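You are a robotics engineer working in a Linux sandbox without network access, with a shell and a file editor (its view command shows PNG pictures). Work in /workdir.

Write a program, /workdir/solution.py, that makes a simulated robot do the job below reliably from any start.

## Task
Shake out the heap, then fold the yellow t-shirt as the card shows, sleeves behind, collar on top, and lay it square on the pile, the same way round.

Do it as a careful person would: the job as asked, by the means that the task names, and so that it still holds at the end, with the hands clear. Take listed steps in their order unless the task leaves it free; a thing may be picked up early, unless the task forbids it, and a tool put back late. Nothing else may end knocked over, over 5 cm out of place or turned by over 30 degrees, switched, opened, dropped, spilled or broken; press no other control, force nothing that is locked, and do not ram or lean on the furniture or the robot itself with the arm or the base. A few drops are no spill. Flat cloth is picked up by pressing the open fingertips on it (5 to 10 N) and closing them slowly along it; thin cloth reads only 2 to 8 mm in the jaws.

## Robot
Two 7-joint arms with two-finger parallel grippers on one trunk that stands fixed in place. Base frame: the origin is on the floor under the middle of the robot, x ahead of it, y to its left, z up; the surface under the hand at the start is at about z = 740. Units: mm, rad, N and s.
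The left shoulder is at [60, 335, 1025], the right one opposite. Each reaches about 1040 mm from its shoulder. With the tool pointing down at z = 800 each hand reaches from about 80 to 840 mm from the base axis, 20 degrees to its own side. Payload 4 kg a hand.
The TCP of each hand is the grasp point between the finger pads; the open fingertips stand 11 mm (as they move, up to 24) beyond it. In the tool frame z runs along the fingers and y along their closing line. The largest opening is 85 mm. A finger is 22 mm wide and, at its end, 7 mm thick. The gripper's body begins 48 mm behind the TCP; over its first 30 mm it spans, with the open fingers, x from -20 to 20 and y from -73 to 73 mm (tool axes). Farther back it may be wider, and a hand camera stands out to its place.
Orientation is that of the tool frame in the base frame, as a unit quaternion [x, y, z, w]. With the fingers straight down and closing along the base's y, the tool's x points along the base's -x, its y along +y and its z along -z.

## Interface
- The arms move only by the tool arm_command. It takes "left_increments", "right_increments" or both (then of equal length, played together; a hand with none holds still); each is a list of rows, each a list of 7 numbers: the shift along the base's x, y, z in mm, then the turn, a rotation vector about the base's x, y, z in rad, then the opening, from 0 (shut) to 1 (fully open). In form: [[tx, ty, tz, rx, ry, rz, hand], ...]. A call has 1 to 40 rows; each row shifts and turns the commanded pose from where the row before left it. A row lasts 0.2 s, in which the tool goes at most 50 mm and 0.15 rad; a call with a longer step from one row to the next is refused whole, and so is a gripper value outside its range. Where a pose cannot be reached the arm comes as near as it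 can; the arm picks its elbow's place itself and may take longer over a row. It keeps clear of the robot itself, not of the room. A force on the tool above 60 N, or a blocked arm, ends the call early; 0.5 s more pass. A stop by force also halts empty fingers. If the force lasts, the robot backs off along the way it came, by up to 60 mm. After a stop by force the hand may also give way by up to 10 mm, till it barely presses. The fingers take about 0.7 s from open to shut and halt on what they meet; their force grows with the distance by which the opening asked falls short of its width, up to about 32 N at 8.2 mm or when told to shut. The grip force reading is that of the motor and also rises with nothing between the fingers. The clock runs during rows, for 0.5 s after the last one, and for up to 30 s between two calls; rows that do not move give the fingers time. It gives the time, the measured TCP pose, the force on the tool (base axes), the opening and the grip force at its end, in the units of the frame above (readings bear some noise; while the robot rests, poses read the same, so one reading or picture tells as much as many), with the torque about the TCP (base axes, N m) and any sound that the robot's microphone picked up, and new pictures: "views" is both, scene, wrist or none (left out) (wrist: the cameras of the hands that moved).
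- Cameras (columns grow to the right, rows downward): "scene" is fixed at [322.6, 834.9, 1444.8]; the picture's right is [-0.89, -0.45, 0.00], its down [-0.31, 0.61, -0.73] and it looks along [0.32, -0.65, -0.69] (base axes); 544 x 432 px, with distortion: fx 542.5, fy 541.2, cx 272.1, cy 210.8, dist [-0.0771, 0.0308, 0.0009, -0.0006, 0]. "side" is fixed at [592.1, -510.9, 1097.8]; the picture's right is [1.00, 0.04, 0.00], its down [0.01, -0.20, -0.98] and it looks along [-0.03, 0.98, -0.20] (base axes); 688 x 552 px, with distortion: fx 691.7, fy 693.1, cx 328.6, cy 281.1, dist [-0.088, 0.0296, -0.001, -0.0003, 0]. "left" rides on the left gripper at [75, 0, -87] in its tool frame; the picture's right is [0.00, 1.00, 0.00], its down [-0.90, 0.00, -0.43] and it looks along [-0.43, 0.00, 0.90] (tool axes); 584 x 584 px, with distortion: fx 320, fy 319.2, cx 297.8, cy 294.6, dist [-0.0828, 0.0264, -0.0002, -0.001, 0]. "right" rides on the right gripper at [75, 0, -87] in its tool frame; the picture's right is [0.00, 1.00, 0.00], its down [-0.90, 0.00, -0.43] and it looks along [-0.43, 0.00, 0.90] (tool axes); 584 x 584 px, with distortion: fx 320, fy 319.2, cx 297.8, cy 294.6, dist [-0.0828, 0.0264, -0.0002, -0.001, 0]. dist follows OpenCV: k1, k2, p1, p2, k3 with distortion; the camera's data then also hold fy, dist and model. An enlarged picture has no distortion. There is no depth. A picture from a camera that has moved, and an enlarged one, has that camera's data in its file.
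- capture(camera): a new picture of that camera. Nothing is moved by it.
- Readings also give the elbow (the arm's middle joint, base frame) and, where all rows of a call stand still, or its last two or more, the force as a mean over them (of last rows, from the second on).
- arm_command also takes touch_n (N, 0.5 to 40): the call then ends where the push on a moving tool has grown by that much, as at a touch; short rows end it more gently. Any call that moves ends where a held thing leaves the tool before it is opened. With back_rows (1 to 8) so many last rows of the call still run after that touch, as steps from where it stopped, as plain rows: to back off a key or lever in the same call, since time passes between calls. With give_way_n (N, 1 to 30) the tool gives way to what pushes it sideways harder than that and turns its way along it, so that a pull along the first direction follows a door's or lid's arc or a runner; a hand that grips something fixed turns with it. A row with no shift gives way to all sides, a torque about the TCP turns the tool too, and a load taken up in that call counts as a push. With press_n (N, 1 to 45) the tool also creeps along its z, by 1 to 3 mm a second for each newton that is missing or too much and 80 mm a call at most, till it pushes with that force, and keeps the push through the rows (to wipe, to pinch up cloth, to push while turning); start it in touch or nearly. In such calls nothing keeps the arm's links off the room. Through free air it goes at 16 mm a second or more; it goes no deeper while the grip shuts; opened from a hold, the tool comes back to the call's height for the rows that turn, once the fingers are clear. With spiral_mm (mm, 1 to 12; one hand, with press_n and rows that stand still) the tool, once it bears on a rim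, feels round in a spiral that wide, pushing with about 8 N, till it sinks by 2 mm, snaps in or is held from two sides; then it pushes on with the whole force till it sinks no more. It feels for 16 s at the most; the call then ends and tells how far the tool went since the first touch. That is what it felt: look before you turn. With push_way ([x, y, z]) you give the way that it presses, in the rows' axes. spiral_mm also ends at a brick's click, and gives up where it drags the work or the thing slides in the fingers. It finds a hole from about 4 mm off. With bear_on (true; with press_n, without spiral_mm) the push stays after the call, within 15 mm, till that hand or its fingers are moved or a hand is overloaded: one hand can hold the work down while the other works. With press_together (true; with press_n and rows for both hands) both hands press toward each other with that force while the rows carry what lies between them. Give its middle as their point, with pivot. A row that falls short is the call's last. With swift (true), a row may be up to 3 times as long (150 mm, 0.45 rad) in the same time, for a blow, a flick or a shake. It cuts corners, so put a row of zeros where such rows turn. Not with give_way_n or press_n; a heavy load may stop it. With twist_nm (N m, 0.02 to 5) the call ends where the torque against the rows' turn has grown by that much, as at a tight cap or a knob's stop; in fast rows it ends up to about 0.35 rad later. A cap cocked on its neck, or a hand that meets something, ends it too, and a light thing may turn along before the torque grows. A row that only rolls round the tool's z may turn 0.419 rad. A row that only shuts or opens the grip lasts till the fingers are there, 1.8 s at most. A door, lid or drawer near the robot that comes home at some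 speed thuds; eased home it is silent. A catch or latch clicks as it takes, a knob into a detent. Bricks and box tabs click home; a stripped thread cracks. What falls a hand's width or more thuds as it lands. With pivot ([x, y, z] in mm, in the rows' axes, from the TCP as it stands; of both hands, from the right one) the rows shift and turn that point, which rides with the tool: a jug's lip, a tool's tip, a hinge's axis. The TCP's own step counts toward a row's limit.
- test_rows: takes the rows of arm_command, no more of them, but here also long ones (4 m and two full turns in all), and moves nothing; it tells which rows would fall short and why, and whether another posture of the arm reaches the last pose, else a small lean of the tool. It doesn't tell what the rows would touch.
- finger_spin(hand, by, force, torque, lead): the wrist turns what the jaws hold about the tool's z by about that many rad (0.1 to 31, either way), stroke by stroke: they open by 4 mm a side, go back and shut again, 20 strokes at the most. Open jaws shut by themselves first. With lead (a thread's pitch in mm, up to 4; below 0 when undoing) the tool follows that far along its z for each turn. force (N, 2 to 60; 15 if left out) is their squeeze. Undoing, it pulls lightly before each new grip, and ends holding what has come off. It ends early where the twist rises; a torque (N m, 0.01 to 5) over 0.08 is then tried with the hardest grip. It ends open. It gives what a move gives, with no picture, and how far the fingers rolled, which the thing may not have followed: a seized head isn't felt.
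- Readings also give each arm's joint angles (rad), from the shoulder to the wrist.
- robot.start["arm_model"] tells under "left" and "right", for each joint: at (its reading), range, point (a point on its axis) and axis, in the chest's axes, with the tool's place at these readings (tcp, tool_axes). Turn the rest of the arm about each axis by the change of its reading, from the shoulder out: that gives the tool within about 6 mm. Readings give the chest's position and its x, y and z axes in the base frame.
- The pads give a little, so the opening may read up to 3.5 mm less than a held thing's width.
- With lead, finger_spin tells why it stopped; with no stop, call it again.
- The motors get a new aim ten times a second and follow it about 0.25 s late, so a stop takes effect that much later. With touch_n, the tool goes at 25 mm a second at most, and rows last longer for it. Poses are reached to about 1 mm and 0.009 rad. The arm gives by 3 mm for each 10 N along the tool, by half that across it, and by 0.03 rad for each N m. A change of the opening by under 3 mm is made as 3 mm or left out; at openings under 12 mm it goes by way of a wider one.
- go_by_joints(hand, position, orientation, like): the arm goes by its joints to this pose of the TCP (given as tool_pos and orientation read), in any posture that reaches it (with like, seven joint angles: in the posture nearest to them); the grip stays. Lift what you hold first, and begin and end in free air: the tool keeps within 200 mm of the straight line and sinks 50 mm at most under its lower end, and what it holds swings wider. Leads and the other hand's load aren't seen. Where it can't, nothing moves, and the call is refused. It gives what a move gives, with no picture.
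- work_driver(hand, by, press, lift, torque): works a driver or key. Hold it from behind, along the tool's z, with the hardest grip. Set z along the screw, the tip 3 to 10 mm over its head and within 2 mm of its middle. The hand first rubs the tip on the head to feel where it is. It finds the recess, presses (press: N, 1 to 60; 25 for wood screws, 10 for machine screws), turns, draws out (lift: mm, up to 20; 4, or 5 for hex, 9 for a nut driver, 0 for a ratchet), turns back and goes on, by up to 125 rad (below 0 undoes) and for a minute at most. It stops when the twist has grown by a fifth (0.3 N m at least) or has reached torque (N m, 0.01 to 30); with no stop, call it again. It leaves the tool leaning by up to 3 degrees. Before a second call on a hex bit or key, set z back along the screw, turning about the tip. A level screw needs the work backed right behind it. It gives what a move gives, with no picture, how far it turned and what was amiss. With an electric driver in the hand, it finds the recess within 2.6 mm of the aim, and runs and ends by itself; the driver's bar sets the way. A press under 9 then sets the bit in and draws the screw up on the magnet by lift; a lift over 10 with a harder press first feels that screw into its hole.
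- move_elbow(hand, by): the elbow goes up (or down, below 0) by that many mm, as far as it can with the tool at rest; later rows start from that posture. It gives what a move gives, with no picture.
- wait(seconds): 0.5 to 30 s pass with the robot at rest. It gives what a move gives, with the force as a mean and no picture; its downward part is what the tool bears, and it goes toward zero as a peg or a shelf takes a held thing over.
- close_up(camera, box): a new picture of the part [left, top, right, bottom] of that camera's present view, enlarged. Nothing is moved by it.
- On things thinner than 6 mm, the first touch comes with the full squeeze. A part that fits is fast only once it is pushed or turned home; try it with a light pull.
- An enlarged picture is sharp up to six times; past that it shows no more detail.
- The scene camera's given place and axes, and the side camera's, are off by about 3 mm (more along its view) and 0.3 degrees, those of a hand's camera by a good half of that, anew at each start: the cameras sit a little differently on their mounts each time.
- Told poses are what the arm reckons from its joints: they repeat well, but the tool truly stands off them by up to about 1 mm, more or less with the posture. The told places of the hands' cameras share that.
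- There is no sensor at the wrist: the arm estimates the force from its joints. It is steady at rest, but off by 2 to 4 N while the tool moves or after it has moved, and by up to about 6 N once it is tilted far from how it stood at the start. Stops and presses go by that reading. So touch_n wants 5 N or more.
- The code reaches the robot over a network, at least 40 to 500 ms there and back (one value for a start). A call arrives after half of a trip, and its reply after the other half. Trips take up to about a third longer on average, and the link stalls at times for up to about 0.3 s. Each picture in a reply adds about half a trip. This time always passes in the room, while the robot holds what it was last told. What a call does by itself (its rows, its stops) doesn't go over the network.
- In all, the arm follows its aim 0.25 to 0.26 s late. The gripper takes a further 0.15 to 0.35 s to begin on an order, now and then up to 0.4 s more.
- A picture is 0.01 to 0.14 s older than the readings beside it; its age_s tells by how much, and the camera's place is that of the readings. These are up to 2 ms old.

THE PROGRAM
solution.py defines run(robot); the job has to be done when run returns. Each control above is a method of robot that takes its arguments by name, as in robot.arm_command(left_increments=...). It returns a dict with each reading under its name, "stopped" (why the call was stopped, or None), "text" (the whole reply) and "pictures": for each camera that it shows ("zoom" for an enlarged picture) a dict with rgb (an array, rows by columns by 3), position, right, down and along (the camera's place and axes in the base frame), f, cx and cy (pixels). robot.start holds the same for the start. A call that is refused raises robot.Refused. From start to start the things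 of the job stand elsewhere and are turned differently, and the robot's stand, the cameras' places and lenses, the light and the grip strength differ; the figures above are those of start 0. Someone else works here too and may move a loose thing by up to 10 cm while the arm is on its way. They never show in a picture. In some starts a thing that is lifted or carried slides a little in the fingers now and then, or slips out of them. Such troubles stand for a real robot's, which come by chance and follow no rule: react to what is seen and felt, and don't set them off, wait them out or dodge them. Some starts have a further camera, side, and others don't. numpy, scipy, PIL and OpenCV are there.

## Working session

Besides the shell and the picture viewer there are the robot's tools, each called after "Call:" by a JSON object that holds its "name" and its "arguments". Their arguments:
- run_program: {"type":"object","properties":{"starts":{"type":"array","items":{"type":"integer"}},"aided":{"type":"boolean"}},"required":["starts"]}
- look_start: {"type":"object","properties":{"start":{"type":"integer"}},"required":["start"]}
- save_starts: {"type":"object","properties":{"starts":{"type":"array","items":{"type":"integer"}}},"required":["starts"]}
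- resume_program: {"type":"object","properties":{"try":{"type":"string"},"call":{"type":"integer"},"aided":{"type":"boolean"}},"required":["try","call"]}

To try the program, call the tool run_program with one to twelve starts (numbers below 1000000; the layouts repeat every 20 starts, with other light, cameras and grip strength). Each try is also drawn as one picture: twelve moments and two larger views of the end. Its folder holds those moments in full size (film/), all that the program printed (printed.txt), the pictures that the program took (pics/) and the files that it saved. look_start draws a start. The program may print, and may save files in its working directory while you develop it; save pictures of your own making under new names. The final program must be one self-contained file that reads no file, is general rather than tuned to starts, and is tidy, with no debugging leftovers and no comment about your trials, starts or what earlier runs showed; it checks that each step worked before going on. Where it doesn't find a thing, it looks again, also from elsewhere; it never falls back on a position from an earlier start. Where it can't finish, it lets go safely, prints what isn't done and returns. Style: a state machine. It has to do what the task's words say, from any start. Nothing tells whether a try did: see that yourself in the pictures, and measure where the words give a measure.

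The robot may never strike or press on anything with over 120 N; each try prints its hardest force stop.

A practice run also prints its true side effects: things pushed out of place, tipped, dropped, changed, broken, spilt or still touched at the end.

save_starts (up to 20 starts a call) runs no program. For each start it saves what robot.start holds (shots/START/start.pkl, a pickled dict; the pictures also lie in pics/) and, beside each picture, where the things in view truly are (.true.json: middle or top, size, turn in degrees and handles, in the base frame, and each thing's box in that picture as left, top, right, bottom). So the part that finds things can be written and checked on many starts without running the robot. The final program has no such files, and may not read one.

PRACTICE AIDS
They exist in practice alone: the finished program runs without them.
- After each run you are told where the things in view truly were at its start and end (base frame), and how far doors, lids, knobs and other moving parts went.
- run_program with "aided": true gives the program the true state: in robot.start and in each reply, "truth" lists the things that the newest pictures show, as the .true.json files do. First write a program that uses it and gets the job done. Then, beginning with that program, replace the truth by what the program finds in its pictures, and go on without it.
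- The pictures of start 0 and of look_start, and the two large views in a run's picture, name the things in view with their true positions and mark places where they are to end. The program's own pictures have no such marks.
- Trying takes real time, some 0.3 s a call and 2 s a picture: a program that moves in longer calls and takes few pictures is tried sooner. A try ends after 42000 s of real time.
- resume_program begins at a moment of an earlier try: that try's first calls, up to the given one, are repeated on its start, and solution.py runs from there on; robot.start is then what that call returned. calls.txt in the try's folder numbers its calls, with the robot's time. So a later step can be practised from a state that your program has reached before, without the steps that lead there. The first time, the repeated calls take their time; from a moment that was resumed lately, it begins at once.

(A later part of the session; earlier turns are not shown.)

```bash
cd /workdir && ls -la . src dev && cat dev/build.sh && cat src/a_head.py src/b_vision.py
```

```text
.:
total 88
drwxr-xr-x  9 agent agent  4096 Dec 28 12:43 .
drwxr-xr-x 22 root  root   4096 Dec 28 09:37 ..
drwxr-xr-x  2 agent agent  4096 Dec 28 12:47 dev
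drwxr-xr-x  2 agent agent  4096 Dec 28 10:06 out
drwxr-xr-x  2 agent agent  4096 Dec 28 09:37 pics
drwxr-xr-x 21 agent agent  4096 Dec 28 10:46 runs
drwxr-xr-x 22 agent agent  4096 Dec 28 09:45 shots
-rw-r--r--  1 agent agent 49546 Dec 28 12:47 solution.py
drwxr-xr-x  2 agent agent  4096 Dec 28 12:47 src
drwxr-xr-x  3 agent agent  4096 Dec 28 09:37 start0

dev:
total 96
drwxr-xr-x 2 agent agent  4096 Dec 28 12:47 .
drwxr-xr-x 9 agent agent  4096 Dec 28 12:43 ..
-rwxr-xr-x 1 agent agent   186 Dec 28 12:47 build.sh
-rw-r--r-- 1 agent agent  1814 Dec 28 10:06 cam.py
-rw-r--r-- 1 agent agent   984 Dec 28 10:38 dry3.py
-rw-r--r-- 1 agent agent  3126 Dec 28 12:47 exp5.py
-rw-r--r-- 1 agent agent  2539 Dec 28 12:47 exp_base.py
-rw-r--r-- 1 agent agent  3318 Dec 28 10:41 fake.py
-rw-r--r-- 1 agent agent   774 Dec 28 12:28 lg.py
-rw-r--r-- 1 agent agent  2883 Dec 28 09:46 lib0.py
-rw-r--r-- 1 agent agent  4448 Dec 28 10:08 lib1.py
-rw-r--r-- 1 agent agent  7333 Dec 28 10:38 lib2.py
-rw-r--r-- 1 agent agent   898 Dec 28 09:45 mont.py
-rw-r--r-- 1 agent agent  2492 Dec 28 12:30 ov.py
-rw-r--r-- 1 agent agent  1119 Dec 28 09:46 p1.py
-rw-r--r-- 1 agent agent  3678 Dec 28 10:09 p2.py
-rw-r--r-- 1 agent agent 10983 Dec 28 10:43 p3.py
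-rw-r--r-- 1 agent agent  1146 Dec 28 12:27 sheet.py
-rw-r--r-- 1 agent agent  1080 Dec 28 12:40 t_seg.py
-rw-r--r-- 1 agent agent  1784 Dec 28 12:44 t_vis.py

src:
total 60
drwxr-xr-x 2 agent agent  4096 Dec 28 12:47 .
drwxr-xr-x 9 agent agent  4096 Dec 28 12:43 ..
-rw-r--r-- 1 agent agent  1968 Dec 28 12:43 a_head.py
-rw-r--r-- 1 agent agent  8789 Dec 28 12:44 b_vision.py
-rw-r--r-- 1 agent agent  8974 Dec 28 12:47 c_arms.py
-rw-r--r-- 1 agent agent 24150 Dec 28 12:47 d_job.py
#!/bin/bash
cd /workdir; cat src/a_head.py src/b_vision.py src/c_arms.py src/d_job.py > ${OUT:-solution.py}
if [ -n "$1" ]; then cat dev/exp_base.py dev/$1.py >> ${OUT:-solution.py}; fi
"""Shake out a heaped t-shirt, fold it as the card shows and lay it on the pile.

Lengths are in mm and angles in degrees, in the robot's base frame.
"""
import enum
import itertools
import math
from dataclasses import dataclass

import cv2
import numpy as np
from scipy import ndimage, signal
from scipy.spatial.transform import Rotation

HANDS = ("left", "right")
UP = np.array([0.0, 0.0, 1.0])
TABLE = 740.0

# The shirt lying flat, and the folded size and tolerance that the card gives.
SHIRT_LENGTH, SHIRT_WIDTH = 440.0, 320.0
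SLEEVE_TIP = (90.0, 245.0)          # below the top, and out from the middle
FOLDED_LENGTH, FOLDED_WIDTH = 220.0, 180.0
TOLERANCE = 17.0


# ---------------------------------------------------------------- geometry

def unit(angle):
    return np.array([math.cos(math.radians(angle)), math.sin(math.radians(angle))])


def heading(vector):
    return math.degrees(math.atan2(vector[1], vector[0]))


def wrap(angle, period=360.0):
    return (angle + period / 2) % period - period / 2


def norm(vector):
    return float(np.linalg.norm(vector))


@dataclass
class Frame:
    """A place and a direction on the table; "across" counts to the left of it."""
    origin: np.ndarray
    angle: float

    @property
    def ahead(self):
        return unit(self.angle)

    @property
    def left(self):
        return unit(self.angle + 90)

    def at(self, along, across=0.0):
        return self.origin + self.ahead * along + self.left * across

    def local(self, points):
        offset = np.asarray(points) - self.origin
        return offset @ self.ahead, offset @ self.left


@dataclass
class Box(Frame):
    """A rectangle about its middle, with its length along the direction."""
    length: float
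    width: float

    def distance(self, points):
        along, across = self.local(points)
        return np.hypot(np.maximum(abs(along) - self.length / 2, 0),
                        np.maximum(abs(across) - self.width / 2, 0))


# ------------------------------------------------------------------ vision

PLAN_ORIGIN = np.array([150.0, -350.0])     # plan views: rows are x, columns y, 1 mm each
PLAN_SHAPE = (850, 1350)


def project(picture, points):
    offset = np.asarray(points, np.float32) - np.float32(picture["position"])
    depth = np.maximum(offset @ np.float32(picture["along"]), 1.0)
    u = offset @ np.float32(picture["right"]) / depth
    v = offset @ np.float32(picture["down"]) / depth
    if picture.get("dist") is not None:
        k1, k2, p1, p2 = (float(k) for k in picture["dist"][:4])
        r2 = np.minimum(u * u + v * v, 3.0)
        gain = 1 + k1 * r2 + k2 * r2 * r2
        u, v = (u * gain + 2 * p1 * u * v + p2 * (r2 + 2 * u * u),
                v * gain + p1 * (r2 + 2 * v * v) + 2 * p2 * u * v)
    pixels = [picture["f"] * u + picture["cx"], picture.get("fy", picture["f"]) * v + picture["cy"]]
    return np.stack(pixels, -1).astype(np.float32)


def largest_patch(mask):
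    """The mask's largest patch, without specks and holes."""
    mask = cv2.morphologyEx(mask.astype(np.uint8), cv2.MORPH_OPEN, np.ones((3, 3), np.uint8))
    contours, _ = cv2.findContours(mask, cv2.RETR_EXTERNAL, cv2.CHAIN_APPROX_NONE)
    patch = np.zeros_like(mask)
    if contours:
        cv2.drawContours(patch, [max(contours, key=cv2.contourArea)], -1, 1, -1)
    return patch


def outline_of(mask):
    contours, _ = cv2.findContours(mask, cv2.RETR_EXTERNAL, cv2.CHAIN_APPROX_NONE)
    return max(contours, key=len)[:, 0, ::-1] + PLAN_ORIGIN


def disc(radius):
    return cv2.getStructuringElement(cv2.MORPH_ELLIPSE, (2 * radius + 1,) * 2)


class Plan:
    """A picture redrawn as seen from straight above, true to scale at one height."""

    def __init__(self, picture, height):
        rows, columns = np.indices(PLAN_SHAPE, np.float32)
        points = np.dstack([rows + PLAN_ORIGIN[0], columns + PLAN_ORIGIN[1], rows * 0 + height])
        self.rgb = cv2.remap(np.float32(picture["rgb"]), project(picture, points), None,
                             cv2.INTER_LINEAR)
        red, green, blue = np.moveaxis(cv2.GaussianBlur(self.rgb, (0, 0), 1.3), -1, 0)
        self.brightness = (red + green + blue) / 3
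        self.hue = (green - blue) / np.maximum(red - blue, 10)
        self.warmth = (red - blue) / np.maximum(np.maximum(red, blue), 20)
        self.warm = (self.warmth > 0.3) & (red > 25)

    def wood(self, channel):
        return float(np.percentile(channel[self.warm], 25)) if self.warm.any() else 0.5

    def shirt(self):
        """The yellow cloth, told from the browner table by its hue."""
        wood = self.wood(self.hue)
        yellow = self.hue[self.warm & (self.hue > wood + 0.12)]
        if len(yellow) < 4000:
            return None
        mask = largest_patch(self.warm & (self.hue > (wood + 0.02 + np.median(yellow)) / 2))
        return Cloth(mask, self.rgb) if mask.sum() > 8000 else None

    def pile_top(self):
        mask = largest_patch((self.warmth < -0.25) & (self.brightness > 20))
        return Cloth(mask, self.rgb) if mask.sum() > 15000 else None

    def card(self):
        """Outline points of the white card; those nearest the robot are its foot."""
        pale = (abs(self.warmth) < 0.6 * self.wood(self.warmth))
        pale &= self.brightness > 1.3 * self.wood(self.brightness)
        pale[:int(600 - PLAN_ORIGIN[0])] = False
        mask = largest_patch(cv2.morphologyEx(pale.astype(np.uint8), cv2.MORPH_CLOSE, disc(3)))
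        return outline_of(mask)[::4] if mask.sum() > 1500 else None

    def table_edge(self):
        """The x of the table's near edge: the strongest step that runs all along y."""
        first, last = (int(x - PLAN_ORIGIN[0]) for x in (270, 440))
        columns = slice(int(150 - PLAN_ORIGIN[1]), int(750 - PLAN_ORIGIN[1]))
        colour = np.dstack([self.hue * 3, self.warmth, np.log(self.brightness + 5)])
        colour = ndimage.uniform_filter1d(colour[first - 2:last + 2, columns], 15, axis=1)
        steps = np.median(np.linalg.norm(colour[4:] - colour[:-4], axis=2), axis=1)
        return PLAN_ORIGIN[0] + first + float(np.argmax(steps))


class Cloth:
    """The silhouette of a garment in a plan view, and what can be read from it."""

    def __init__(self, mask, rgb):
        self.mask, self.rgb = mask, rgb
        self.outline = outline_of(mask)
        self.points = np.argwhere(mask[::4, ::4]) * 4 + PLAN_ORIGIN
        self.middle = self.points.mean(0)
        self.area = float(mask.sum())

    def rounded(self, radius):
        """The outline without tips too slim for a fingertip."""
        return outline_of(largest_patch(cv2.morphologyEx(self.mask, cv2.MORPH_OPEN, disc(radius))))

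    def sides(self, frame, stations):
        """Rows of the right and the left edge at these distances along the frame."""
        along, across = frame.local(self.outline)
        slices = [across[abs(along - station) < 3] for station in stations]
        return np.array([(s.min(), s.max()) if len(s) else (0.0, 0.0) for s in slices])

    def ends(self, frame, across, band=9.0):
        """The rear and the front edge on the line that far to the left of the frame."""
        along, lateral = frame.local(self.outline)
        near = along[abs(lateral - across) < band]
        near = near if len(near) else along
        middle = (near.min() + near.max()) / 2
        return np.median(near[near <= middle]), np.median(near[near >= middle])

    def box(self, about):
        """The smallest rectangle round the garment, pointing nearest to that angle."""
        centre, size, angle = cv2.minAreaRect(np.float32(self.outline))
        quarters = round(wrap(about - angle) / 90)
        length, width = size[::-1] if quarters % 2 else size
        return Box(np.array(centre), wrap(angle + 90 * quarters), length, width)

    def corner_pairs(self):
        """Pairs of corners that stick out, the widest apart first."""
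        outline = self.rounded(5)
        hull = cv2.convexHull(np.float32(outline))
        corners = cv2.approxPolyDP(hull, 8, True)[:, 0].astype(float)
        pairs = sorted(itertools.combinations(corners, 2), key=lambda p: -norm(p[0] - p[1]))
        return [pair for pair in pairs if norm(pair[0] - pair[1]) > 150]

    def hem(self):
        """The middle of the hem, facing out, if the shirt's lower part lies open."""
        depth, best = 120.0, (0.0, None)
        for angle in range(0, 360, 2):
            frame = Frame(self.middle, angle)
            along, across = frame.local(self.points)
            front = np.percentile(along, 99) + 2
            across = across[along > front - depth]
            middle = np.percentile(across, [3, 97]).mean()
            inside = np.count_nonzero(abs(across - middle) < SHIRT_WIDTH / 2)
            overlap = inside / (SHIRT_WIDTH * depth / 16 + len(across) - inside)
            if overlap > best[0]:
                best = (overlap, Frame(frame.at(front, middle), angle))
        overlap, frame = best
        if overlap < 0.86:
            return None
        stations = np.arange(-120.0, 121.0, 20.0)
        slope, front = np.polyfit(stations, [self.ends(frame, s)[1] for s in stations], 1)
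        middle = self.sides(frame, [front - 35]).mean()
        return Frame(frame.at(front, middle), frame.angle - math.degrees(math.atan(slope)))

    def neckline(self, frame):
        """How clearly (0 to 1) a front neckline shows that opens along the frame, on its line."""
        low, high = (np.int32(f(self.outline, 0) - PLAN_ORIGIN) for f in (np.min, np.max))
        window = np.s_[low[0]:high[0] + 1, low[1]:high[1] + 1]
        light = np.log(self.rgb[window][..., :2].sum(-1) + 8)
        inner = cv2.erode(self.mask, disc(4))[window]
        xx, xy, yy = (ndimage.gaussian_filter(light, 1.6, order=o) for o in ((2, 0), (1, 1), (0, 2)))
        grain = np.median(abs(xx + yy)[inner > 0])
        seams = {}
        for angle in round(frame.angle) + np.arange(110, 251, 5):
            c, s = unit(angle)
            dark = (c * c * xx + 2 * c * s * xy + s * s * yy) / grain
            seams[angle] = np.pad(ndimage.maximum_filter(np.clip(dark / 3 - 0.5, 0, 1) * inner, 5), 80)
        height, width = light.shape
        centres = np.dstack(np.indices(light.shape)) + low + PLAN_ORIGIN
        near_line = abs(frame.local(centres)[1]) < 45
        best = 0.0
        for radius in (52, 56, 60, 64, 68):
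            arc = []
            for angle, seam in seams.items():
                row, column = np.int32(np.round(unit(angle) * radius)) + 80
                arc.append(seam[row:row + height, column:column + width][near_line])
            thirds = [part.mean(0) for part in np.array_split(np.array(arc), 3)]
            best = max(best, float(np.min(thirds, 0).max(initial=0)))
        return best
```

```bash
cd /workdir && cat src/c_arms.py
```

```text
# -------------------------------------------------------------------- arms
# A pose is [x, y, z, yaw, lean x, lean y] of the shut fingertips. The hand's camera stands
# on the side of the yaw, the jaws close across it, and the fingers point toward the lean.

SHOULDERS = {"left": np.array([60.0, 335.0, 1025.0]), "right": np.array([60.0, -335.0, 1025.0])}
UPPER_ARM, FOREARM, WRIST_TO_TIP = 420.8, 314.4, 331.5
TCP_TO_TIP = 22.0
FULL_OPENING = 85.0


class Trouble(Exception):
    """A step didn't go as meant; the hands may still hold cloth."""


def pose(point, z, yaw, lean=(0.0, 0.0)):
    return np.array([point[0], point[1], z, yaw, lean[0], lean[1]], float)


def shifted(target, sideways=(0.0, 0.0), up=0.0):
    return target + pose(sideways, up, 0.0)


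def tilt_of(lean):
    return Rotation.from_rotvec([lean[1], -lean[0], 0.0], degrees=True)


def rotation_of(target):
    return tilt_of(target[4:]) * Rotation.from_euler("ZX", [target[3], 180], degrees=True)


def bearing(hand, point):
    return heading(point[:2] - SHOULDERS[hand][:2])


def reachable(hand, target):
    tilt = math.radians(norm(target[4:]))
    fingers = np.append(unit(heading(target[4:])) * math.sin(tilt), -math.cos(tilt))
    arm = target[:3] - WRIST_TO_TIP * fingers - SHOULDERS[hand]
    length = norm(arm)
    if not 270 < length < 717:
        return False
    line = arm / length
    upward = UP - line * line[2]
    along = (length ** 2 + UPPER_ARM ** 2 - FOREARM ** 2) / (2 * length)
    elbow = along * line + upward / norm(upward) * math.sqrt(max(UPPER_ARM ** 2 - along ** 2, 0))
    return (arm - elbow) @ fingers / FOREARM > math.cos(1.98)


def within_reach(hand, target):
    """The pose, leaning away from the shoulder as much more as the arm needs."""
    outward = unit(bearing(hand, target))
    for extra in range(80):
        candidate = target + pose((0, 0), 0, 0, outward * extra)
        if reachable(hand, candidate):
            return candidate
    return target


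def pinch_pose(hand, point, level, yaw, lean=0.0):
    """The reachable pose nearest to that yaw and lean with both fingertips equally low."""
    options = itertools.product(range(-60, 61, 3), range(-30, 67, 2))
    for turn, tilt in sorted(options, key=lambda o: abs(o[0]) + 0.5 * abs(o[1] - lean)):
        candidate = pose(point, level, yaw + turn, unit(yaw + turn) * tilt)
        if abs(yaw + turn - bearing(hand, point)) < 165 and reachable(hand, shifted(candidate, up=8)):
            return candidate
    raise Trouble(f"the {hand} hand can't reach {np.round(point)}")


def finger_length(opening):
    """How far the fingertips stand beyond the TCP; they swing forward as they close."""
    return math.sqrt(57.1 ** 2 - (opening / 2 - 5.4) ** 2) - 32.4


@dataclass
class Way:
    """Poses that hands go to together, in steps of at most that length."""
    poses: dict
    step: float = 45.0
    opening: float = None


class Arms:
    PRESS = 7.0

    def __init__(self, robot):
        self.robot = robot
        self.reading = robot.start
        self.opening = {hand: min(robot.start[hand + "_grip_width"], FULL_OPENING) for hand in HANDS}
        self.pose = {}
        self.read_poses(HANDS)

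    def read_poses(self, hands):
        for hand in hands:
            rotation = Rotation.from_quat(self.reading[hand + "_orientation"])
            fingers = rotation.apply(UP)
            tip = np.array(self.reading[hand + "_tool_pos"]) + TCP_TO_TIP * fingers
            lean = unit(heading(fingers)) * math.degrees(math.acos(np.clip(-fingers[2], -1, 1)))
            yaw = heading((tilt_of(lean).inv() * rotation).apply([1, 0, 0]))
            if hand in self.pose:
                near = self.pose[hand][3]
            else:
                roll = math.degrees(self.reading[hand + "_joint angles"][6])
                near = bearing(hand, tip) + (-roll if hand == "left" else roll)
            self.pose[hand] = pose(tip, tip[2], near + wrap(yaw - near), lean)

    def send(self, rows, **options):
        for first in range(0, len(next(iter(rows.values()))), 40):
            self.reading = self.robot.arm_command(
                **{hand + "_increments": rows[hand][first:first + 40] for hand in rows}, **options)
            if self.reading["stopped"]:
                self.read_poses(rows)
                raise Trouble(str(self.reading["stopped"]))

    def rows_to(self, hand, target, count):
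        poses = np.linspace(self.pose[hand], target, count + 1)
        rotations = [rotation_of(p) for p in poses]
        places = [p[:3] - TCP_TO_TIP * r.apply(UP) for p, r in zip(poses, rotations)]
        return np.array([[*(places[i + 1] - places[i]), *(rotations[i + 1] * rotations[i].inv()).as_rotvec()]
                         for i in range(count)])

    def move(self, *ways, swift=False):
        rows = {hand: [] for hand in HANDS if any(hand in way.poses for way in ways)}
        limits = np.array([49.5, 0.147]) * (3 if swift else 1)
        for way in ways:
            targets = {hand: way.poses.get(hand, self.pose[hand]) for hand in rows}
            farthest = max(norm(targets[hand][:3] - self.pose[hand][:3]) for hand in rows)
            count = max(math.ceil(farthest / way.step), 1)
            while True:
                parts = {hand: self.rows_to(hand, targets[hand], count) for hand in rows}
                sizes = np.linalg.norm(np.vstack(list(parts.values())).reshape(-1, 2, 3), axis=2)
                excess = (sizes / limits).max()
                if excess <= 1:
                    break
                count = max(count + 1, int(count * excess))
            for hand in rows:
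                if way.opening is not None and hand in way.poses:
                    self.opening[hand] = way.opening
                rows[hand] += [[*map(float, row), self.opening[hand] / FULL_OPENING] for row in parts[hand]]
                self.pose[hand] = np.array(targets[hand], float)
        self.send(rows, **({"swift": True} if swift else {}))

    def offset(self, hands, sideways=(0.0, 0.0), up=0.0):
        return {hand: within_reach(hand, shifted(self.pose[hand], sideways, up)) for hand in hands}

    def holds(self, hand):
        return self.opening[hand] == 0 and self.reading[hand + "_grip_width"] > 1.0

    def check_hold(self, hands):
        for hand in hands:
            if not self.holds(hand):
                raise Trouble(f"the {hand} hand holds no cloth")

    def tension(self):
        line = self.pose["left"][:3] - self.pose["right"][:3]
        pull = np.subtract(self.reading["right_wrist_force"], self.reading["left_wrist_force"])
        return float(pull @ line) / norm(line) / 2

    def pinch(self, targets, opening, clearance=100.0):
        """Press the open fingertips on the cloth and shut them; tells whether all hold some."""
        def above(height):
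            poses = {}
            for hand, target in targets.items():
                tilt = math.radians(norm(target[4:]))
                lowest = (finger_length(opening) - TCP_TO_TIP) * math.cos(tilt) + 9 * math.sin(tilt)
                poses[hand] = shifted(target, up=height + lowest)
            return poses

        high = {hand: within_reach(hand, target) for hand, target in above(clearance).items()}
        self.move(Way(high, opening=opening), Way(above(30)), Way(above(7), step=12))
        self.read_poses(targets)
        if max(norm(self.pose[hand][:2] - targets[hand][:2]) for hand in targets) > 15:
            raise Trouble("a hand didn't get to the cloth")
        still = [0.0] * 6
        rows = [still + [opening / FULL_OPENING]] * 5 + [still + [0.0]] * 2
        self.opening.update(dict.fromkeys(targets, 0.0))
        self.send(dict.fromkeys(targets, rows), press_n=self.PRESS, push_way=[0, 0, -1])
        self.read_poses(targets)
        return all(self.holds(hand) for hand in targets)

    def let_go(self, hands, opening, sweep=(0.0, 0.0), rise=0.0):
        """Open, brush the pinched edge flat with a low sweep, and lift clear."""
        self.move(Way(self.offset(hands), opening=opening),
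                  Way(self.offset(hands, sweep, rise), step=12),
                  Way(self.offset(hands, sweep, rise + 25), step=25),
                  Way(self.offset(hands, sweep, rise + 100)))

    def picture(self, hand, points=None):
        """A picture from that hand's camera, enlarged on those points if any are given."""
        self.reading = self.robot.capture(camera=hand)
        picture = self.reading["pictures"][hand]
        if points is not None:
            pixels = project(picture, points)
            side = picture["rgb"].shape[0] - 1
            size = min(np.ptp(pixels, axis=0).max(), side)
            corner = np.clip((pixels.min(0) + pixels.max(0) - size) / 2, 0, side - size)
            self.reading = self.robot.close_up(camera=hand, box=[int(v) for v in (*corner, *(corner + size))])
            picture = self.reading["pictures"]["zoom"]
        self.read_poses(HANDS)
        return picture
```

```bash
cd /workdir && cat src/d_job.py
```

```text
# --------------------------------------------------------------------- job

class State(enum.Enum):
    SURVEY = "find the pile, the card and the table's edge"
    ASSESS = "find the shirt"
    SHAKE = "shake out the heap"
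    SPREAD = "lay the shirt flat, face down"
    FOLD_SIDES = "fold the sides and sleeves in"
    FOLD_HEM = "fold the hem up to the collar"
    TURN_OVER = "turn the shirt over onto the pile"
    INSPECT = "square the shirt on the pile"
    DONE = "done"


class GiveUp(Exception):
    """The job can't be finished."""


def both(frame, along, z, spacing, yaws, leans=((0.0, 0.0), (0.0, 0.0))):
    """Poses of the two hands side by side across the frame, the left one on its left."""
    return {hand: within_reach(hand, pose(frame.at(along, side * spacing / 2), z, yaw, lean))
            for hand, side, yaw, lean in zip(HANDS, (1, -1), yaws, leans)}


def at_height(points, z):
    return np.column_stack([points, np.full(len(points), z)])


class Job:
    MAX_VISITS = {State.SHAKE: 4, State.SPREAD: 6, State.FOLD_SIDES: 3}
    RIGHT_REST = pose((400, -80), 1050, 45, unit(45) * 15)
    NECKLINE_SEEN = 0.4
    TIP_GRIP = (50.0, 20.0)         # opening, and how far in from the edge the pinch is set
    HEM_GRIP = (32.0, 10.0)
    SLEEVE_GRIP = (32.0, 10.0)
    STRIP_GRIP = (36.0, 13.0)
    PACKET_GRIP = (46.0, 14.0)
    CARD_MARGIN = 22.0
    SPREAD_FAST = True
    SPREAD_RELEASE = (9.0, 26.0)    # height, and sweep
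    SLEEVE_TOWARD = 0.0
    SIDE_ARC, SIDE_SKEW, SIDE_OVER, SIDE_LEAN = 0.75, 16.0, 0.0, 35.0
    SIDE_RELEASE = (18.0, 28.0)
    SIDE_GIVE = 4.0
    HEM_SHORT = 18.0
    HEM_RELEASE = (22.0, 34.0)
    PILE_DIP = 20.0
    PILE_LEAN = 30.0

    def __init__(self, robot):
        self.robot = robot
        self.arms = Arms(robot)
        self.visits = dict.fromkeys(State, 0)
        self.pile = self.pile_top = self.card = self.edge = None
        self.cloth = self.hem = self.top = self.packet = None
        self.face_up = False
        self.laid_top = None
        self.half_widths = None

    def run(self):
        steps = {State.SURVEY: self.survey, State.ASSESS: self.assess, State.SHAKE: self.shake,
                 State.SPREAD: self.spread, State.FOLD_SIDES: self.fold_sides,
                 State.FOLD_HEM: self.fold_hem, State.TURN_OVER: self.turn_over,
                 State.INSPECT: self.inspect}
        state = State.SURVEY
        try:
            while state is not State.DONE:
                self.visits[state] += 1
                if self.visits[state] > self.MAX_VISITS.get(state, 14):
                    raise GiveUp("it was tried too often")
                try:
                    state = steps[state]()
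                except (Trouble, self.robot.Refused) as trouble:
                    print(f"Trouble in '{state.value}': {trouble}.")
                    self.put_down()
                    state = State.SURVEY if self.pile is None else State.ASSESS
        except GiveUp as reason:
            self.put_down()
            print(f"Not done: {state.value}, and what follows it: {reason}.")

    # ---- looking

    def look(self, centre=(550.0, 390.0), height=1200.0, level=TABLE + 2):
        """The shirt, seen by the left hand's camera from above that point."""
        views = [(np.array(centre), height), (np.array([560.0, 600.0]), 1200.0),
                 (np.array([520.0, 150.0]), 1200.0)]
        cloth = None
        for point, z in views:
            over = within_reach("left", pose(point - [58, 0], z, 0, (8, 0)))
            self.arms.move(Way({"left": over, "right": self.RIGHT_REST}, opening=FULL_OPENING))
            cloth = Plan(self.arms.picture("left"), level).shirt()
            if cloth is not None:
                low, high = cloth.outline.min(0) - 40, cloth.outline.max(0) + 40
                corners = list(itertools.product(*zip(low, high)))
                cloth = Plan(self.arms.picture("left", at_height(corners, level)), level).shirt()
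            if cloth is not None:
                self.cloth = cloth
                return cloth
        raise GiveUp("the shirt isn't to be seen on the table")

    def view_pile(self, point):
        """An enlarged picture of the pile's place from above that point."""
        over = within_reach("right", pose(point - [58, 0], 1130, 0, (8, 0)))
        self.arms.move(Way({"right": over}, opening=FULL_OPENING))
        corners = [self.pile.at(along, across) for along in (-170, 170) for across in (-170, 170)]
        return self.arms.picture("right", at_height(corners, self.pile_top))

    def find_pile(self):
        """Place, direction and height of the top shirt, from two views a step apart."""
        self.pile_top = self.pile_top or TABLE + 50
        for point in ((400, -80), (560, -200), (620, 20)):
            over = within_reach("right", pose(point, 1120, 0, (10, 0)))
            self.arms.move(Way({"right": over}, opening=FULL_OPENING))
            top = Plan(self.arms.picture("right"), self.pile_top).pile_top()
            if top is None:
                continue
            self.pile = top.box(0)
            pictures = [self.view_pile(self.pile.origin + [0, step]) for step in (-130, 0)]
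            tops = [Plan(picture, self.pile_top).pile_top() for picture in pictures]
            if None in tops:
                continue
            eyes = [np.asarray(picture["position"]) for picture in pictures]
            rays = [(top.middle - eye[:2]) / (eye[2] - self.pile_top) for top, eye in zip(tops, eyes)]
            self.pile_top += (tops[0].middle[1] - tops[1].middle[1]) / (rays[0][1] - rays[1][1])
            top = Plan(pictures[1], self.pile_top).pile_top()
            boxes = [top.box(about) for about in (0, 90, 180, 270)]
            self.pile = max((box for box in boxes if box.length > box.width), key=top.neckline)
            return
        self.pile = None
        raise GiveUp("the pile isn't to be seen")

    def level_at(self, point):
        return self.pile_top if self.pile.distance(point) < 30 else TABLE

    def free_depth(self, low, high):
        """The x up to which the table is free between these values of y."""
        near = self.card[(self.card[:, 1] > low) & (self.card[:, 1] < high)]
        return near[:, 0].min(initial=850.0)

    def flat_place(self):
        """Where the hem is to lie: clear of card and pile, within reach, and the collar on the table."""
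        board = Box(self.pile.origin, self.pile.angle, 255, 255)
        best = (math.inf, None)
        for angle, y in itertools.product(range(-20, 21, 2), range(320, 501, 10)):
            line = Frame(np.array([self.edge + 35.0, y]), angle)
            line.origin[1] -= 220 * line.ahead[1]
            along, across = line.local(self.card)
            room = along[abs(across) < SHIRT_WIDTH / 2 + 15].min(initial=math.inf) - self.CARD_MARGIN
            hem = Frame(line.at(min(room, SHIRT_LENGTH)), angle)
            tips = np.array([hem.at(SLEEVE_TIP[0] - SHIRT_LENGTH, side * SLEEVE_TIP[1]) for side in (-1, 1)])
            right_side = [tips[0], hem.at(-280, -210), *(hem.at(-s, -SHIRT_WIDTH / 2) for s in (0, 80, 160))]
            reach = norm(hem.at(-15, -60) - SHOULDERS["right"][:2])
            cost = (max(self.edge + 15 - hem.at(-SHIRT_LENGTH)[0], 0)
                    + 1.5 * max(self.edge + 35 - tips[:, 0].min(), 0)
                    + 10 * max(28 - board.distance(right_side).min(), 0)
                    + 0.5 * max(reach - 920, 0) + 10 * max(reach - 980, 0)
                    + 0.8 * abs(angle) + 0.02 * y)
            if cost < best[0]:
                best = (cost, hem)
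        return best[1]

    def find_top(self, hem):
        """The middle of the flat shirt's top edge, pointing down to the hem."""
        stations = np.arange(-230.0, -39.0, 10.0)
        slope, offset = np.polyfit(stations, self.cloth.sides(hem, stations).mean(1), 1)
        axis = Frame(hem.at(0, offset), hem.angle + math.degrees(math.atan(slope)))
        along, across = axis.local(self.cloth.outline)
        points = [self.cloth.outline[np.argmin(np.where(abs(across - side * 55) < 35, along, 0))]
                  for side in (-1, 1)]
        neck = np.mean(points, 0)
        if neck[0] < self.edge + 2:
            length = SHIRT_LENGTH if self.laid_top is None else -axis.local(self.laid_top)[0]
            return Frame(axis.at(-max(length, -axis.local(neck)[0])), axis.angle)
        return Frame(neck, heading(axis.at(-60) - neck))

    def lies_flat(self, hem):
        """Whether the shirt lies fully open, its hem away from the robot."""
        if abs(wrap(hem.angle)) > 30:
            return False
        top = self.find_top(hem)
        length = top.local(hem.origin)[0]
        body = self.cloth.sides(top, np.arange(210.0, length - 30, 10.0))
        across = top.local(self.cloth.outline)[1]
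        return (length > SHIRT_LENGTH - 50 and np.ptp(body, axis=1).min() > SHIRT_WIDTH - 30
                and min(across.max(), -across.min()) > SHIRT_WIDTH / 2 + 35)

    # ---- moving cloth

    def put_down(self):
        """Lay whatever is still held on the free part of the table, and lift the hands."""
        arms = self.arms
        for _ in range(3):
            try:
                held = [hand for hand in HANDS if arms.holds(hand)]
                idle = [hand for hand in HANDS if hand not in held]
                if idle:
                    arms.move(Way(arms.offset(idle), opening=40),
                              Way({h: arms.offset([h], up=max(900 - arms.pose[h][2], 0))[h] for h in idle}))
                if held:
                    self.lay_loose(held)
                return
            except (Trouble, self.robot.Refused) as trouble:
                print(f"Trouble in putting the shirt down: {trouble}.")

    def lay_loose(self, held):
        arms = self.arms
        middle = np.mean([arms.pose[hand][:3] for hand in held], 0)
        if middle[2] > TABLE + 80 or self.pile.distance(middle[:2]) < 30:
            if len(held) == 1:
                aside = self.RIGHT_REST if held == ["left"] else pose((420, 700), 1100, 0)
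                arms.move(Way({"right" if held == ["left"] else "left": aside}))
            arms.move(*(Way(arms.offset(held, place - middle[:2], z - middle[2]))
                        for place, z in ((middle[:2], 1150), (np.array([520, 230]), 1150),
                                         (np.array([520, 470]), TABLE + 40))))
        arms.let_go(held, 50)

    def shake_between(self, poses):
        """Flick what hangs from both hands to and fro."""
        back = {hand: shifted(target, (-70, 0)) for hand, target in poses.items()}
        self.arms.move(*(Way(p, step=140) for p in (poses, back, back, poses, poses, back, back, poses, poses)),
                       swift=True)
        self.arms.check_hold(HANDS)

    def arc(self, goals, height, count):
        """Ways along an arch of that height from where the hands are."""
        ways = []
        for part in np.linspace(0, 1, count + 1)[1:]:
            share = 0.3 * (1 - math.cos(math.pi * part)) + 0.4 * part
            lift = height * math.sin(math.pi * part)
            start = self.arms.pose
            ways.append(Way({hand: within_reach(hand, shifted(start[hand] + (goal - start[hand]) * share, up=lift))
                             for hand, goal in goals.items()}))
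        return ways

    def sideways_line(self, y):
        """A line along the table's free strip, with the left hand to go on its far side."""
        middle = min((self.edge + self.free_depth(170, 520)) / 2 - 12, 535)
        return Frame(np.array([middle, y]), -90)

    # ---- states

    def survey(self):
        self.arms.move(Way({"left": pose((492, 400), 1200, 0, (8, 0)), "right": self.RIGHT_REST},
                           opening=FULL_OPENING))
        plan = Plan(self.arms.picture("left"), TABLE)
        self.edge = plan.table_edge()
        self.card = plan.card()
        if self.card is None:
            self.card = np.empty((0, 2))
        self.find_pile()
        if abs(wrap(self.pile.angle)) > 60:
            raise GiveUp("the pile points a way that the hands can't lay a shirt")
        return State.ASSESS

    def assess(self):
        cloth = self.look()
        hem = self.hem = cloth.hem()
        if hem is None:
            return State.SHAKE
        short = -hem.local(cloth.outline)[0].min() < SHIRT_LENGTH - 80 and self.laid_top is None
        if short:
            # A top that has flopped over and shows the front lies on the shirt's back.
            self.face_up = cloth.neckline(hem) < self.NECKLINE_SEEN
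        else:
            self.face_up = cloth.neckline(Frame(hem.origin, hem.angle + 180)) > self.NECKLINE_SEEN
        if self.face_up or short or not self.lies_flat(hem):
            return State.SPREAD
        self.top = self.find_top(hem)
        return State.FOLD_SIDES

    def shake(self):
        arms = self.arms
        self.laid_top = None
        pairs = self.cloth.corner_pairs()
        if not pairs:
            raise GiveUp("the heap shows no corners to take it by")
        corners = sorted(pairs[(self.visits[State.SHAKE] - 1) // 2 % len(pairs)], key=lambda p: -p[1])
        line = heading(corners[0] - corners[1])
        yaw = line if line < 150 else line - 180
        opening, inset = self.TIP_GRIP
        points = [corners[0] - unit(line) * inset, corners[1] + unit(line) * inset]
        targets = {hand: pinch_pose(hand, point, self.level_at(point), yaw)
                   for hand, point in zip(HANDS, points)}
        if not arms.pinch(targets, opening, clearance=135):
            raise Trouble("a corner of the heap wasn't caught")
        yaws = np.array([yaw + 90 - line, np.clip(targets["right"][3], -90, 100)])
        front = Frame(np.array([520.0, 380.0]), 0)
        spacing = min(norm(points[0] - points[1]) + 60, 400)
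        arms.move(Way(arms.offset(HANDS, up=50), step=25), Way(both(front, 0, 1130, spacing, yaws)))
        slack = arms.tension()
        while spacing < 410 and arms.tension() - slack < 2.0:
            spacing = min(spacing + 35, 410)
            arms.move(Way(both(front, 0, 1130, spacing, yaws)))
        if arms.tension() - slack >= 2.0:
            spacing -= 25
        self.shake_between(both(front, 0, 1130, spacing, yaws))
        line = self.sideways_line(500)
        leans = (unit(0) * 20, unit(75) * 36)
        turned = yaws - [85, 0]
        arms.move(Way(both(Frame(line.at(200), -45), 0, 1110, spacing, yaws - [45, 0], ((0, 0), leans[1]))),
                  Way(both(line, 305, 1060, spacing, turned, leans)),
                  Way(both(line, 175, 900, spacing - 20, turned, leans)),
                  Way(both(line, 0, TABLE + 40, min(spacing - 20, 310), turned, leans)))
        arms.let_go(HANDS, 60)
        return State.ASSESS

    def spread(self):
        arms, hem = self.arms, self.hem
        self.laid_top = None
        place = self.flat_place()
        opening, inset = self.HEM_GRIP
        right, left = self.cloth.sides(hem, [-25])[0]
        points = [hem.at(self.cloth.ends(hem, across)[1] - inset, across) for across in (left - 22, right + 22)]
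        # Which hand takes which corner decides the face that comes to lie on top.
        swap = self.face_up
        line = hem.angle + (-90 if swap else 90)
        direct = abs(wrap(line - 90)) < 110
        if not direct:
            swap, line = not swap, line + 180
        line = 90 + wrap(line - 90)
        points = points[::-1] if swap else points
        yaw = line if line < 135 else line - 180
        crossed = line > 135
        targets = {hand: pinch_pose(hand, point, TABLE, yaw, 12 if crossed else 0)
                   for hand, point in zip(HANDS, points)}
        if not arms.pinch(targets, opening):
            raise Trouble("a corner of the hem wasn't caught")
        spacing = norm(points[0] - points[1]) - 3
        yaws = np.full(2, yaw + 90 - line)
        start_yaws = np.array([targets[hand][3] for hand in HANDS])
        front = Frame(np.array([480.0, 370.0]), 0)
        halfway = Frame((np.mean(points, 0) + [520, 370]) / 2, 0.4 * (line - 90))
        arms.move(Way(arms.offset(HANDS, up=40), step=20),
                  Way(both(halfway, 0, 930, spacing, 0.4 * start_yaws + 0.6 * yaws, ((0, 0), unit(60) * 20))),
                  Way(both(front, 0, 1220, spacing, yaws)))
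        self.shake_between(both(front, 0, 1220, spacing, yaws))
        if not direct:
            line = self.sideways_line(230)
            arms.move(*(Way(both(line, along, z, spacing, yaws - 90))
                        for along, z in ((-200, 1210), (-260, 1120), (-230, 950), (0, TABLE + 25))))
            arms.let_go(HANDS, opening)
            return State.ASSESS
        held = inset + opening / 2
        height, sweep = self.SPREAD_RELEASE
        behind = Frame(place.at((self.edge - 55 - place.origin[0]) / place.ahead[0]), 0)
        yaws_there, leans = yaws + place.angle, (place.ahead * 20, (0, 0))
        end = Way(both(place, -held, TABLE + height + 8, spacing, yaws_there, leans), step=25)
        if self.SPREAD_FAST:
            arms.move(Way(both(behind, 0, 1200, spacing, yaws)), Way(both(behind, 0, 1050, spacing, yaws)),
                      Way(both(place, -held - 60, 800, spacing, yaws_there, leans), step=110), end, swift=True)
        else:
            arms.move(Way(both(behind, 0, 1200, spacing, yaws)), Way(both(behind, 0, 920, spacing, yaws)),
                      Way(both(Frame(behind.origin, place.angle), 120, 810, spacing, yaws_there)),
                      Way(both(place, -held - 40, 778, spacing, yaws_there, leans)), end)
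        arms.check_hold(HANDS)
        arms.let_go(HANDS, opening, place.ahead * (sweep if swap else 0))
        self.laid_top = place.at(-SHIRT_LENGTH + (8 if swap else 0))
        return State.ASSESS

    def fold_side(self, side, half_width):
        """Carry that side's sleeve across; the side follows it down to the hem."""
        arms, top = self.arms, self.top
        out = top.left * side
        opening, inset = self.SLEEVE_GRIP
        for _ in range(3):
            outline = self.cloth.rounded(10)
            outline = outline[(top.local(outline)[0] < 200) & (outline[:, 0] > self.edge + 25)]
            tip = outline[np.argmax(outline @ unit(heading(out) - side * self.SLEEVE_TOWARD))]
            point = tip - out * inset
            if arms.pinch({"left": pinch_pose("left", point, TABLE, top.angle)}, opening):
                break
            arms.let_go(["left"], opening)
            self.look()
        arms.check_hold(["left"])
        radius = side * top.local(point)[1] - half_width - self.SIDE_GIVE
        height, sweep = self.SIDE_RELEASE
        goal = pose(point - out * 2 * radius - top.ahead * self.SIDE_SKEW, TABLE + height, top.angle,
                    out * self.SIDE_LEAN)
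        ways = self.arc({"left": shifted(goal, -out * self.SIDE_OVER, 8 if self.SIDE_OVER else 0)},
                        radius * self.SIDE_ARC, 10)
        arms.move(*ways, Way({"left": goal}, step=15))
        arms.check_hold(["left"])
        arms.let_go(["left"], opening, -out * sweep)

    def fold_sides(self):
        stations = np.arange(220.0, 381.0, 20.0)
        left_edge = self.cloth.sides(self.top, stations)[:, 1]
        self.fold_side(-1, FOLDED_WIDTH / 2 + 2)
        moved = self.look().sides(self.top, stations)[:, 1] - left_edge
        slope, shift = np.polyfit(stations, moved, 1)
        turn = float(np.clip(math.degrees(math.atan(slope)), -4, 4))
        self.top = Frame(self.top.at(0, np.clip(shift, -25, 25)), self.top.angle + turn)
        right = -np.median(self.cloth.sides(self.top, np.arange(60.0, 221.0, 20.0))[:, 0])
        if abs(right - FOLDED_WIDTH / 2) > 35:
            raise Trouble("the right side didn't fold in")
        self.fold_side(1, np.clip(FOLDED_WIDTH + 4 - right, 82, 102))
        widths = np.ptp(self.look().sides(self.top, np.arange(60.0, 381.0, 20.0)), axis=1)
        if abs(widths - FOLDED_WIDTH).max() > 60:
            raise Trouble("the left side didn't fold in")
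        return State.FOLD_HEM

    def fold_hem(self):
        arms, cloth = self.arms, self.cloth
        stations = np.arange(60.0, 221.0, 20.0)
        slope, shift = np.polyfit(stations, cloth.sides(self.top, stations).mean(1), 1)
        top = self.top = Frame(self.top.at(0, shift), self.top.angle + math.degrees(math.atan(slope)))
        opening, inset = self.STRIP_GRIP
        length = cloth.ends(top, 0, 60)[1]
        right, left = cloth.sides(top, [length - 25])[0]
        points = [top.at(cloth.ends(top, across)[1] - inset, across) for across in (left - 28, right + 28)]
        targets = {"left": pinch_pose("left", points[0], TABLE + 3, top.angle + 90, -14),
                   "right": pinch_pose("right", points[1], TABLE + 3, top.angle + 90, 14)}
        if not arms.pinch(targets, opening):
            raise Trouble("the hem wasn't caught")
        height, sweep = self.HEM_RELEASE
        goals = both(top, self.HEM_SHORT + inset + opening, TABLE + height, norm(points[0] - points[1]) - 2,
                     [top.angle + 90] * 2, (top.left * -16, top.left * 18))
        arms.move(*self.arc(goals, 130, 12))
        arms.check_hold(HANDS)
        arms.let_go(HANDS, opening, top.ahead * -sweep)
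        self.packet = self.look(top.at(FOLDED_LENGTH / 2), 1130, TABLE + 14).box(top.angle)
        return State.TURN_OVER

    def turn_over(self):
        arms, cloth, packet = self.arms, self.cloth, self.packet
        self.find_pile()
        opening, inset = self.PACKET_GRIP
        right, left = cloth.sides(packet, [packet.length / 2 - 30])[0]
        points = [packet.at(cloth.ends(packet, across)[1] - inset, across) for across in (left - 28, right + 28)]
        targets = {"left": pinch_pose("left", points[0], TABLE + 8, packet.angle + 90, -14),
                   "right": pinch_pose("right", points[1], TABLE + 8, packet.angle + 90, 18)}
        arms.move(Way({"right": self.RIGHT_REST}))
        if not arms.pinch(targets, opening):
            raise Trouble("the folded shirt wasn't caught")
        grip = Frame(np.mean(points, 0), heading(points[0] - points[1]) - 90)
        spacing = norm(points[0] - points[1])
        held = inset + opening / 2
        hanging = FOLDED_LENGTH - held + 5
        pile, high = self.pile, self.pile_top + hanging + 35

        def over(frame, along, z, lean=0.0):
            leans = [frame.left * side * -17 + frame.ahead * lean for side in (1, -1)]
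            return both(frame, along, z, spacing, [frame.angle + 90] * 2, leans)

        far = pile.length / 2 + 22
        arms.move(Way(over(grip, -8, TABLE + 45), step=18), Way(over(grip, -50, TABLE + 140)),
                  Way(over(grip, -70, high)), Way(over(pile, far, high), step=35))
        arms.check_hold(HANDS)
        self.hovering()
        low = self.pile_top + hanging - self.PILE_DIP
        first, last = far - 40 - self.PILE_DIP, held - pile.length / 2
        ways = [Way(over(pile, far, low), step=20), Way(over(pile, first, low - 6), step=20)]
        for part in np.linspace(0, 1, 8)[1:]:
            ways.append(Way(over(pile, first + (last - first) * part,
                                 low - 6 + (self.pile_top + 20 - low + 6) * part, self.PILE_LEAN * part)))
        arms.move(*ways)
        arms.check_hold(HANDS)
        arms.let_go(HANDS, opening, pile.ahead * -18, 12)
        return State.INSPECT

    def hovering(self):
        pass

    def inspect(self):
        self.arms.move(Way({"left": pose((450, 420), 1050, 45)}, opening=FULL_OPENING))
        cloth = Plan(self.view_pile(self.pile.origin), self.pile_top + 16).shirt()
        if cloth is None:
            return State.ASSESS
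        box = cloth.box(self.pile.angle)
        along, across = self.pile.local(box.origin)
        print(f"The shirt lies on the pile, {box.width:.0f} by {box.length:.0f} mm, {along:.0f} mm along and "
              f"{across:.0f} mm across from its middle, turned by {wrap(box.angle - self.pile.angle):.0f} degrees;"
              f" neckline {cloth.neckline(self.pile):.2f}.")
        return State.DONE


def run(robot):
    Job(robot).run()
```

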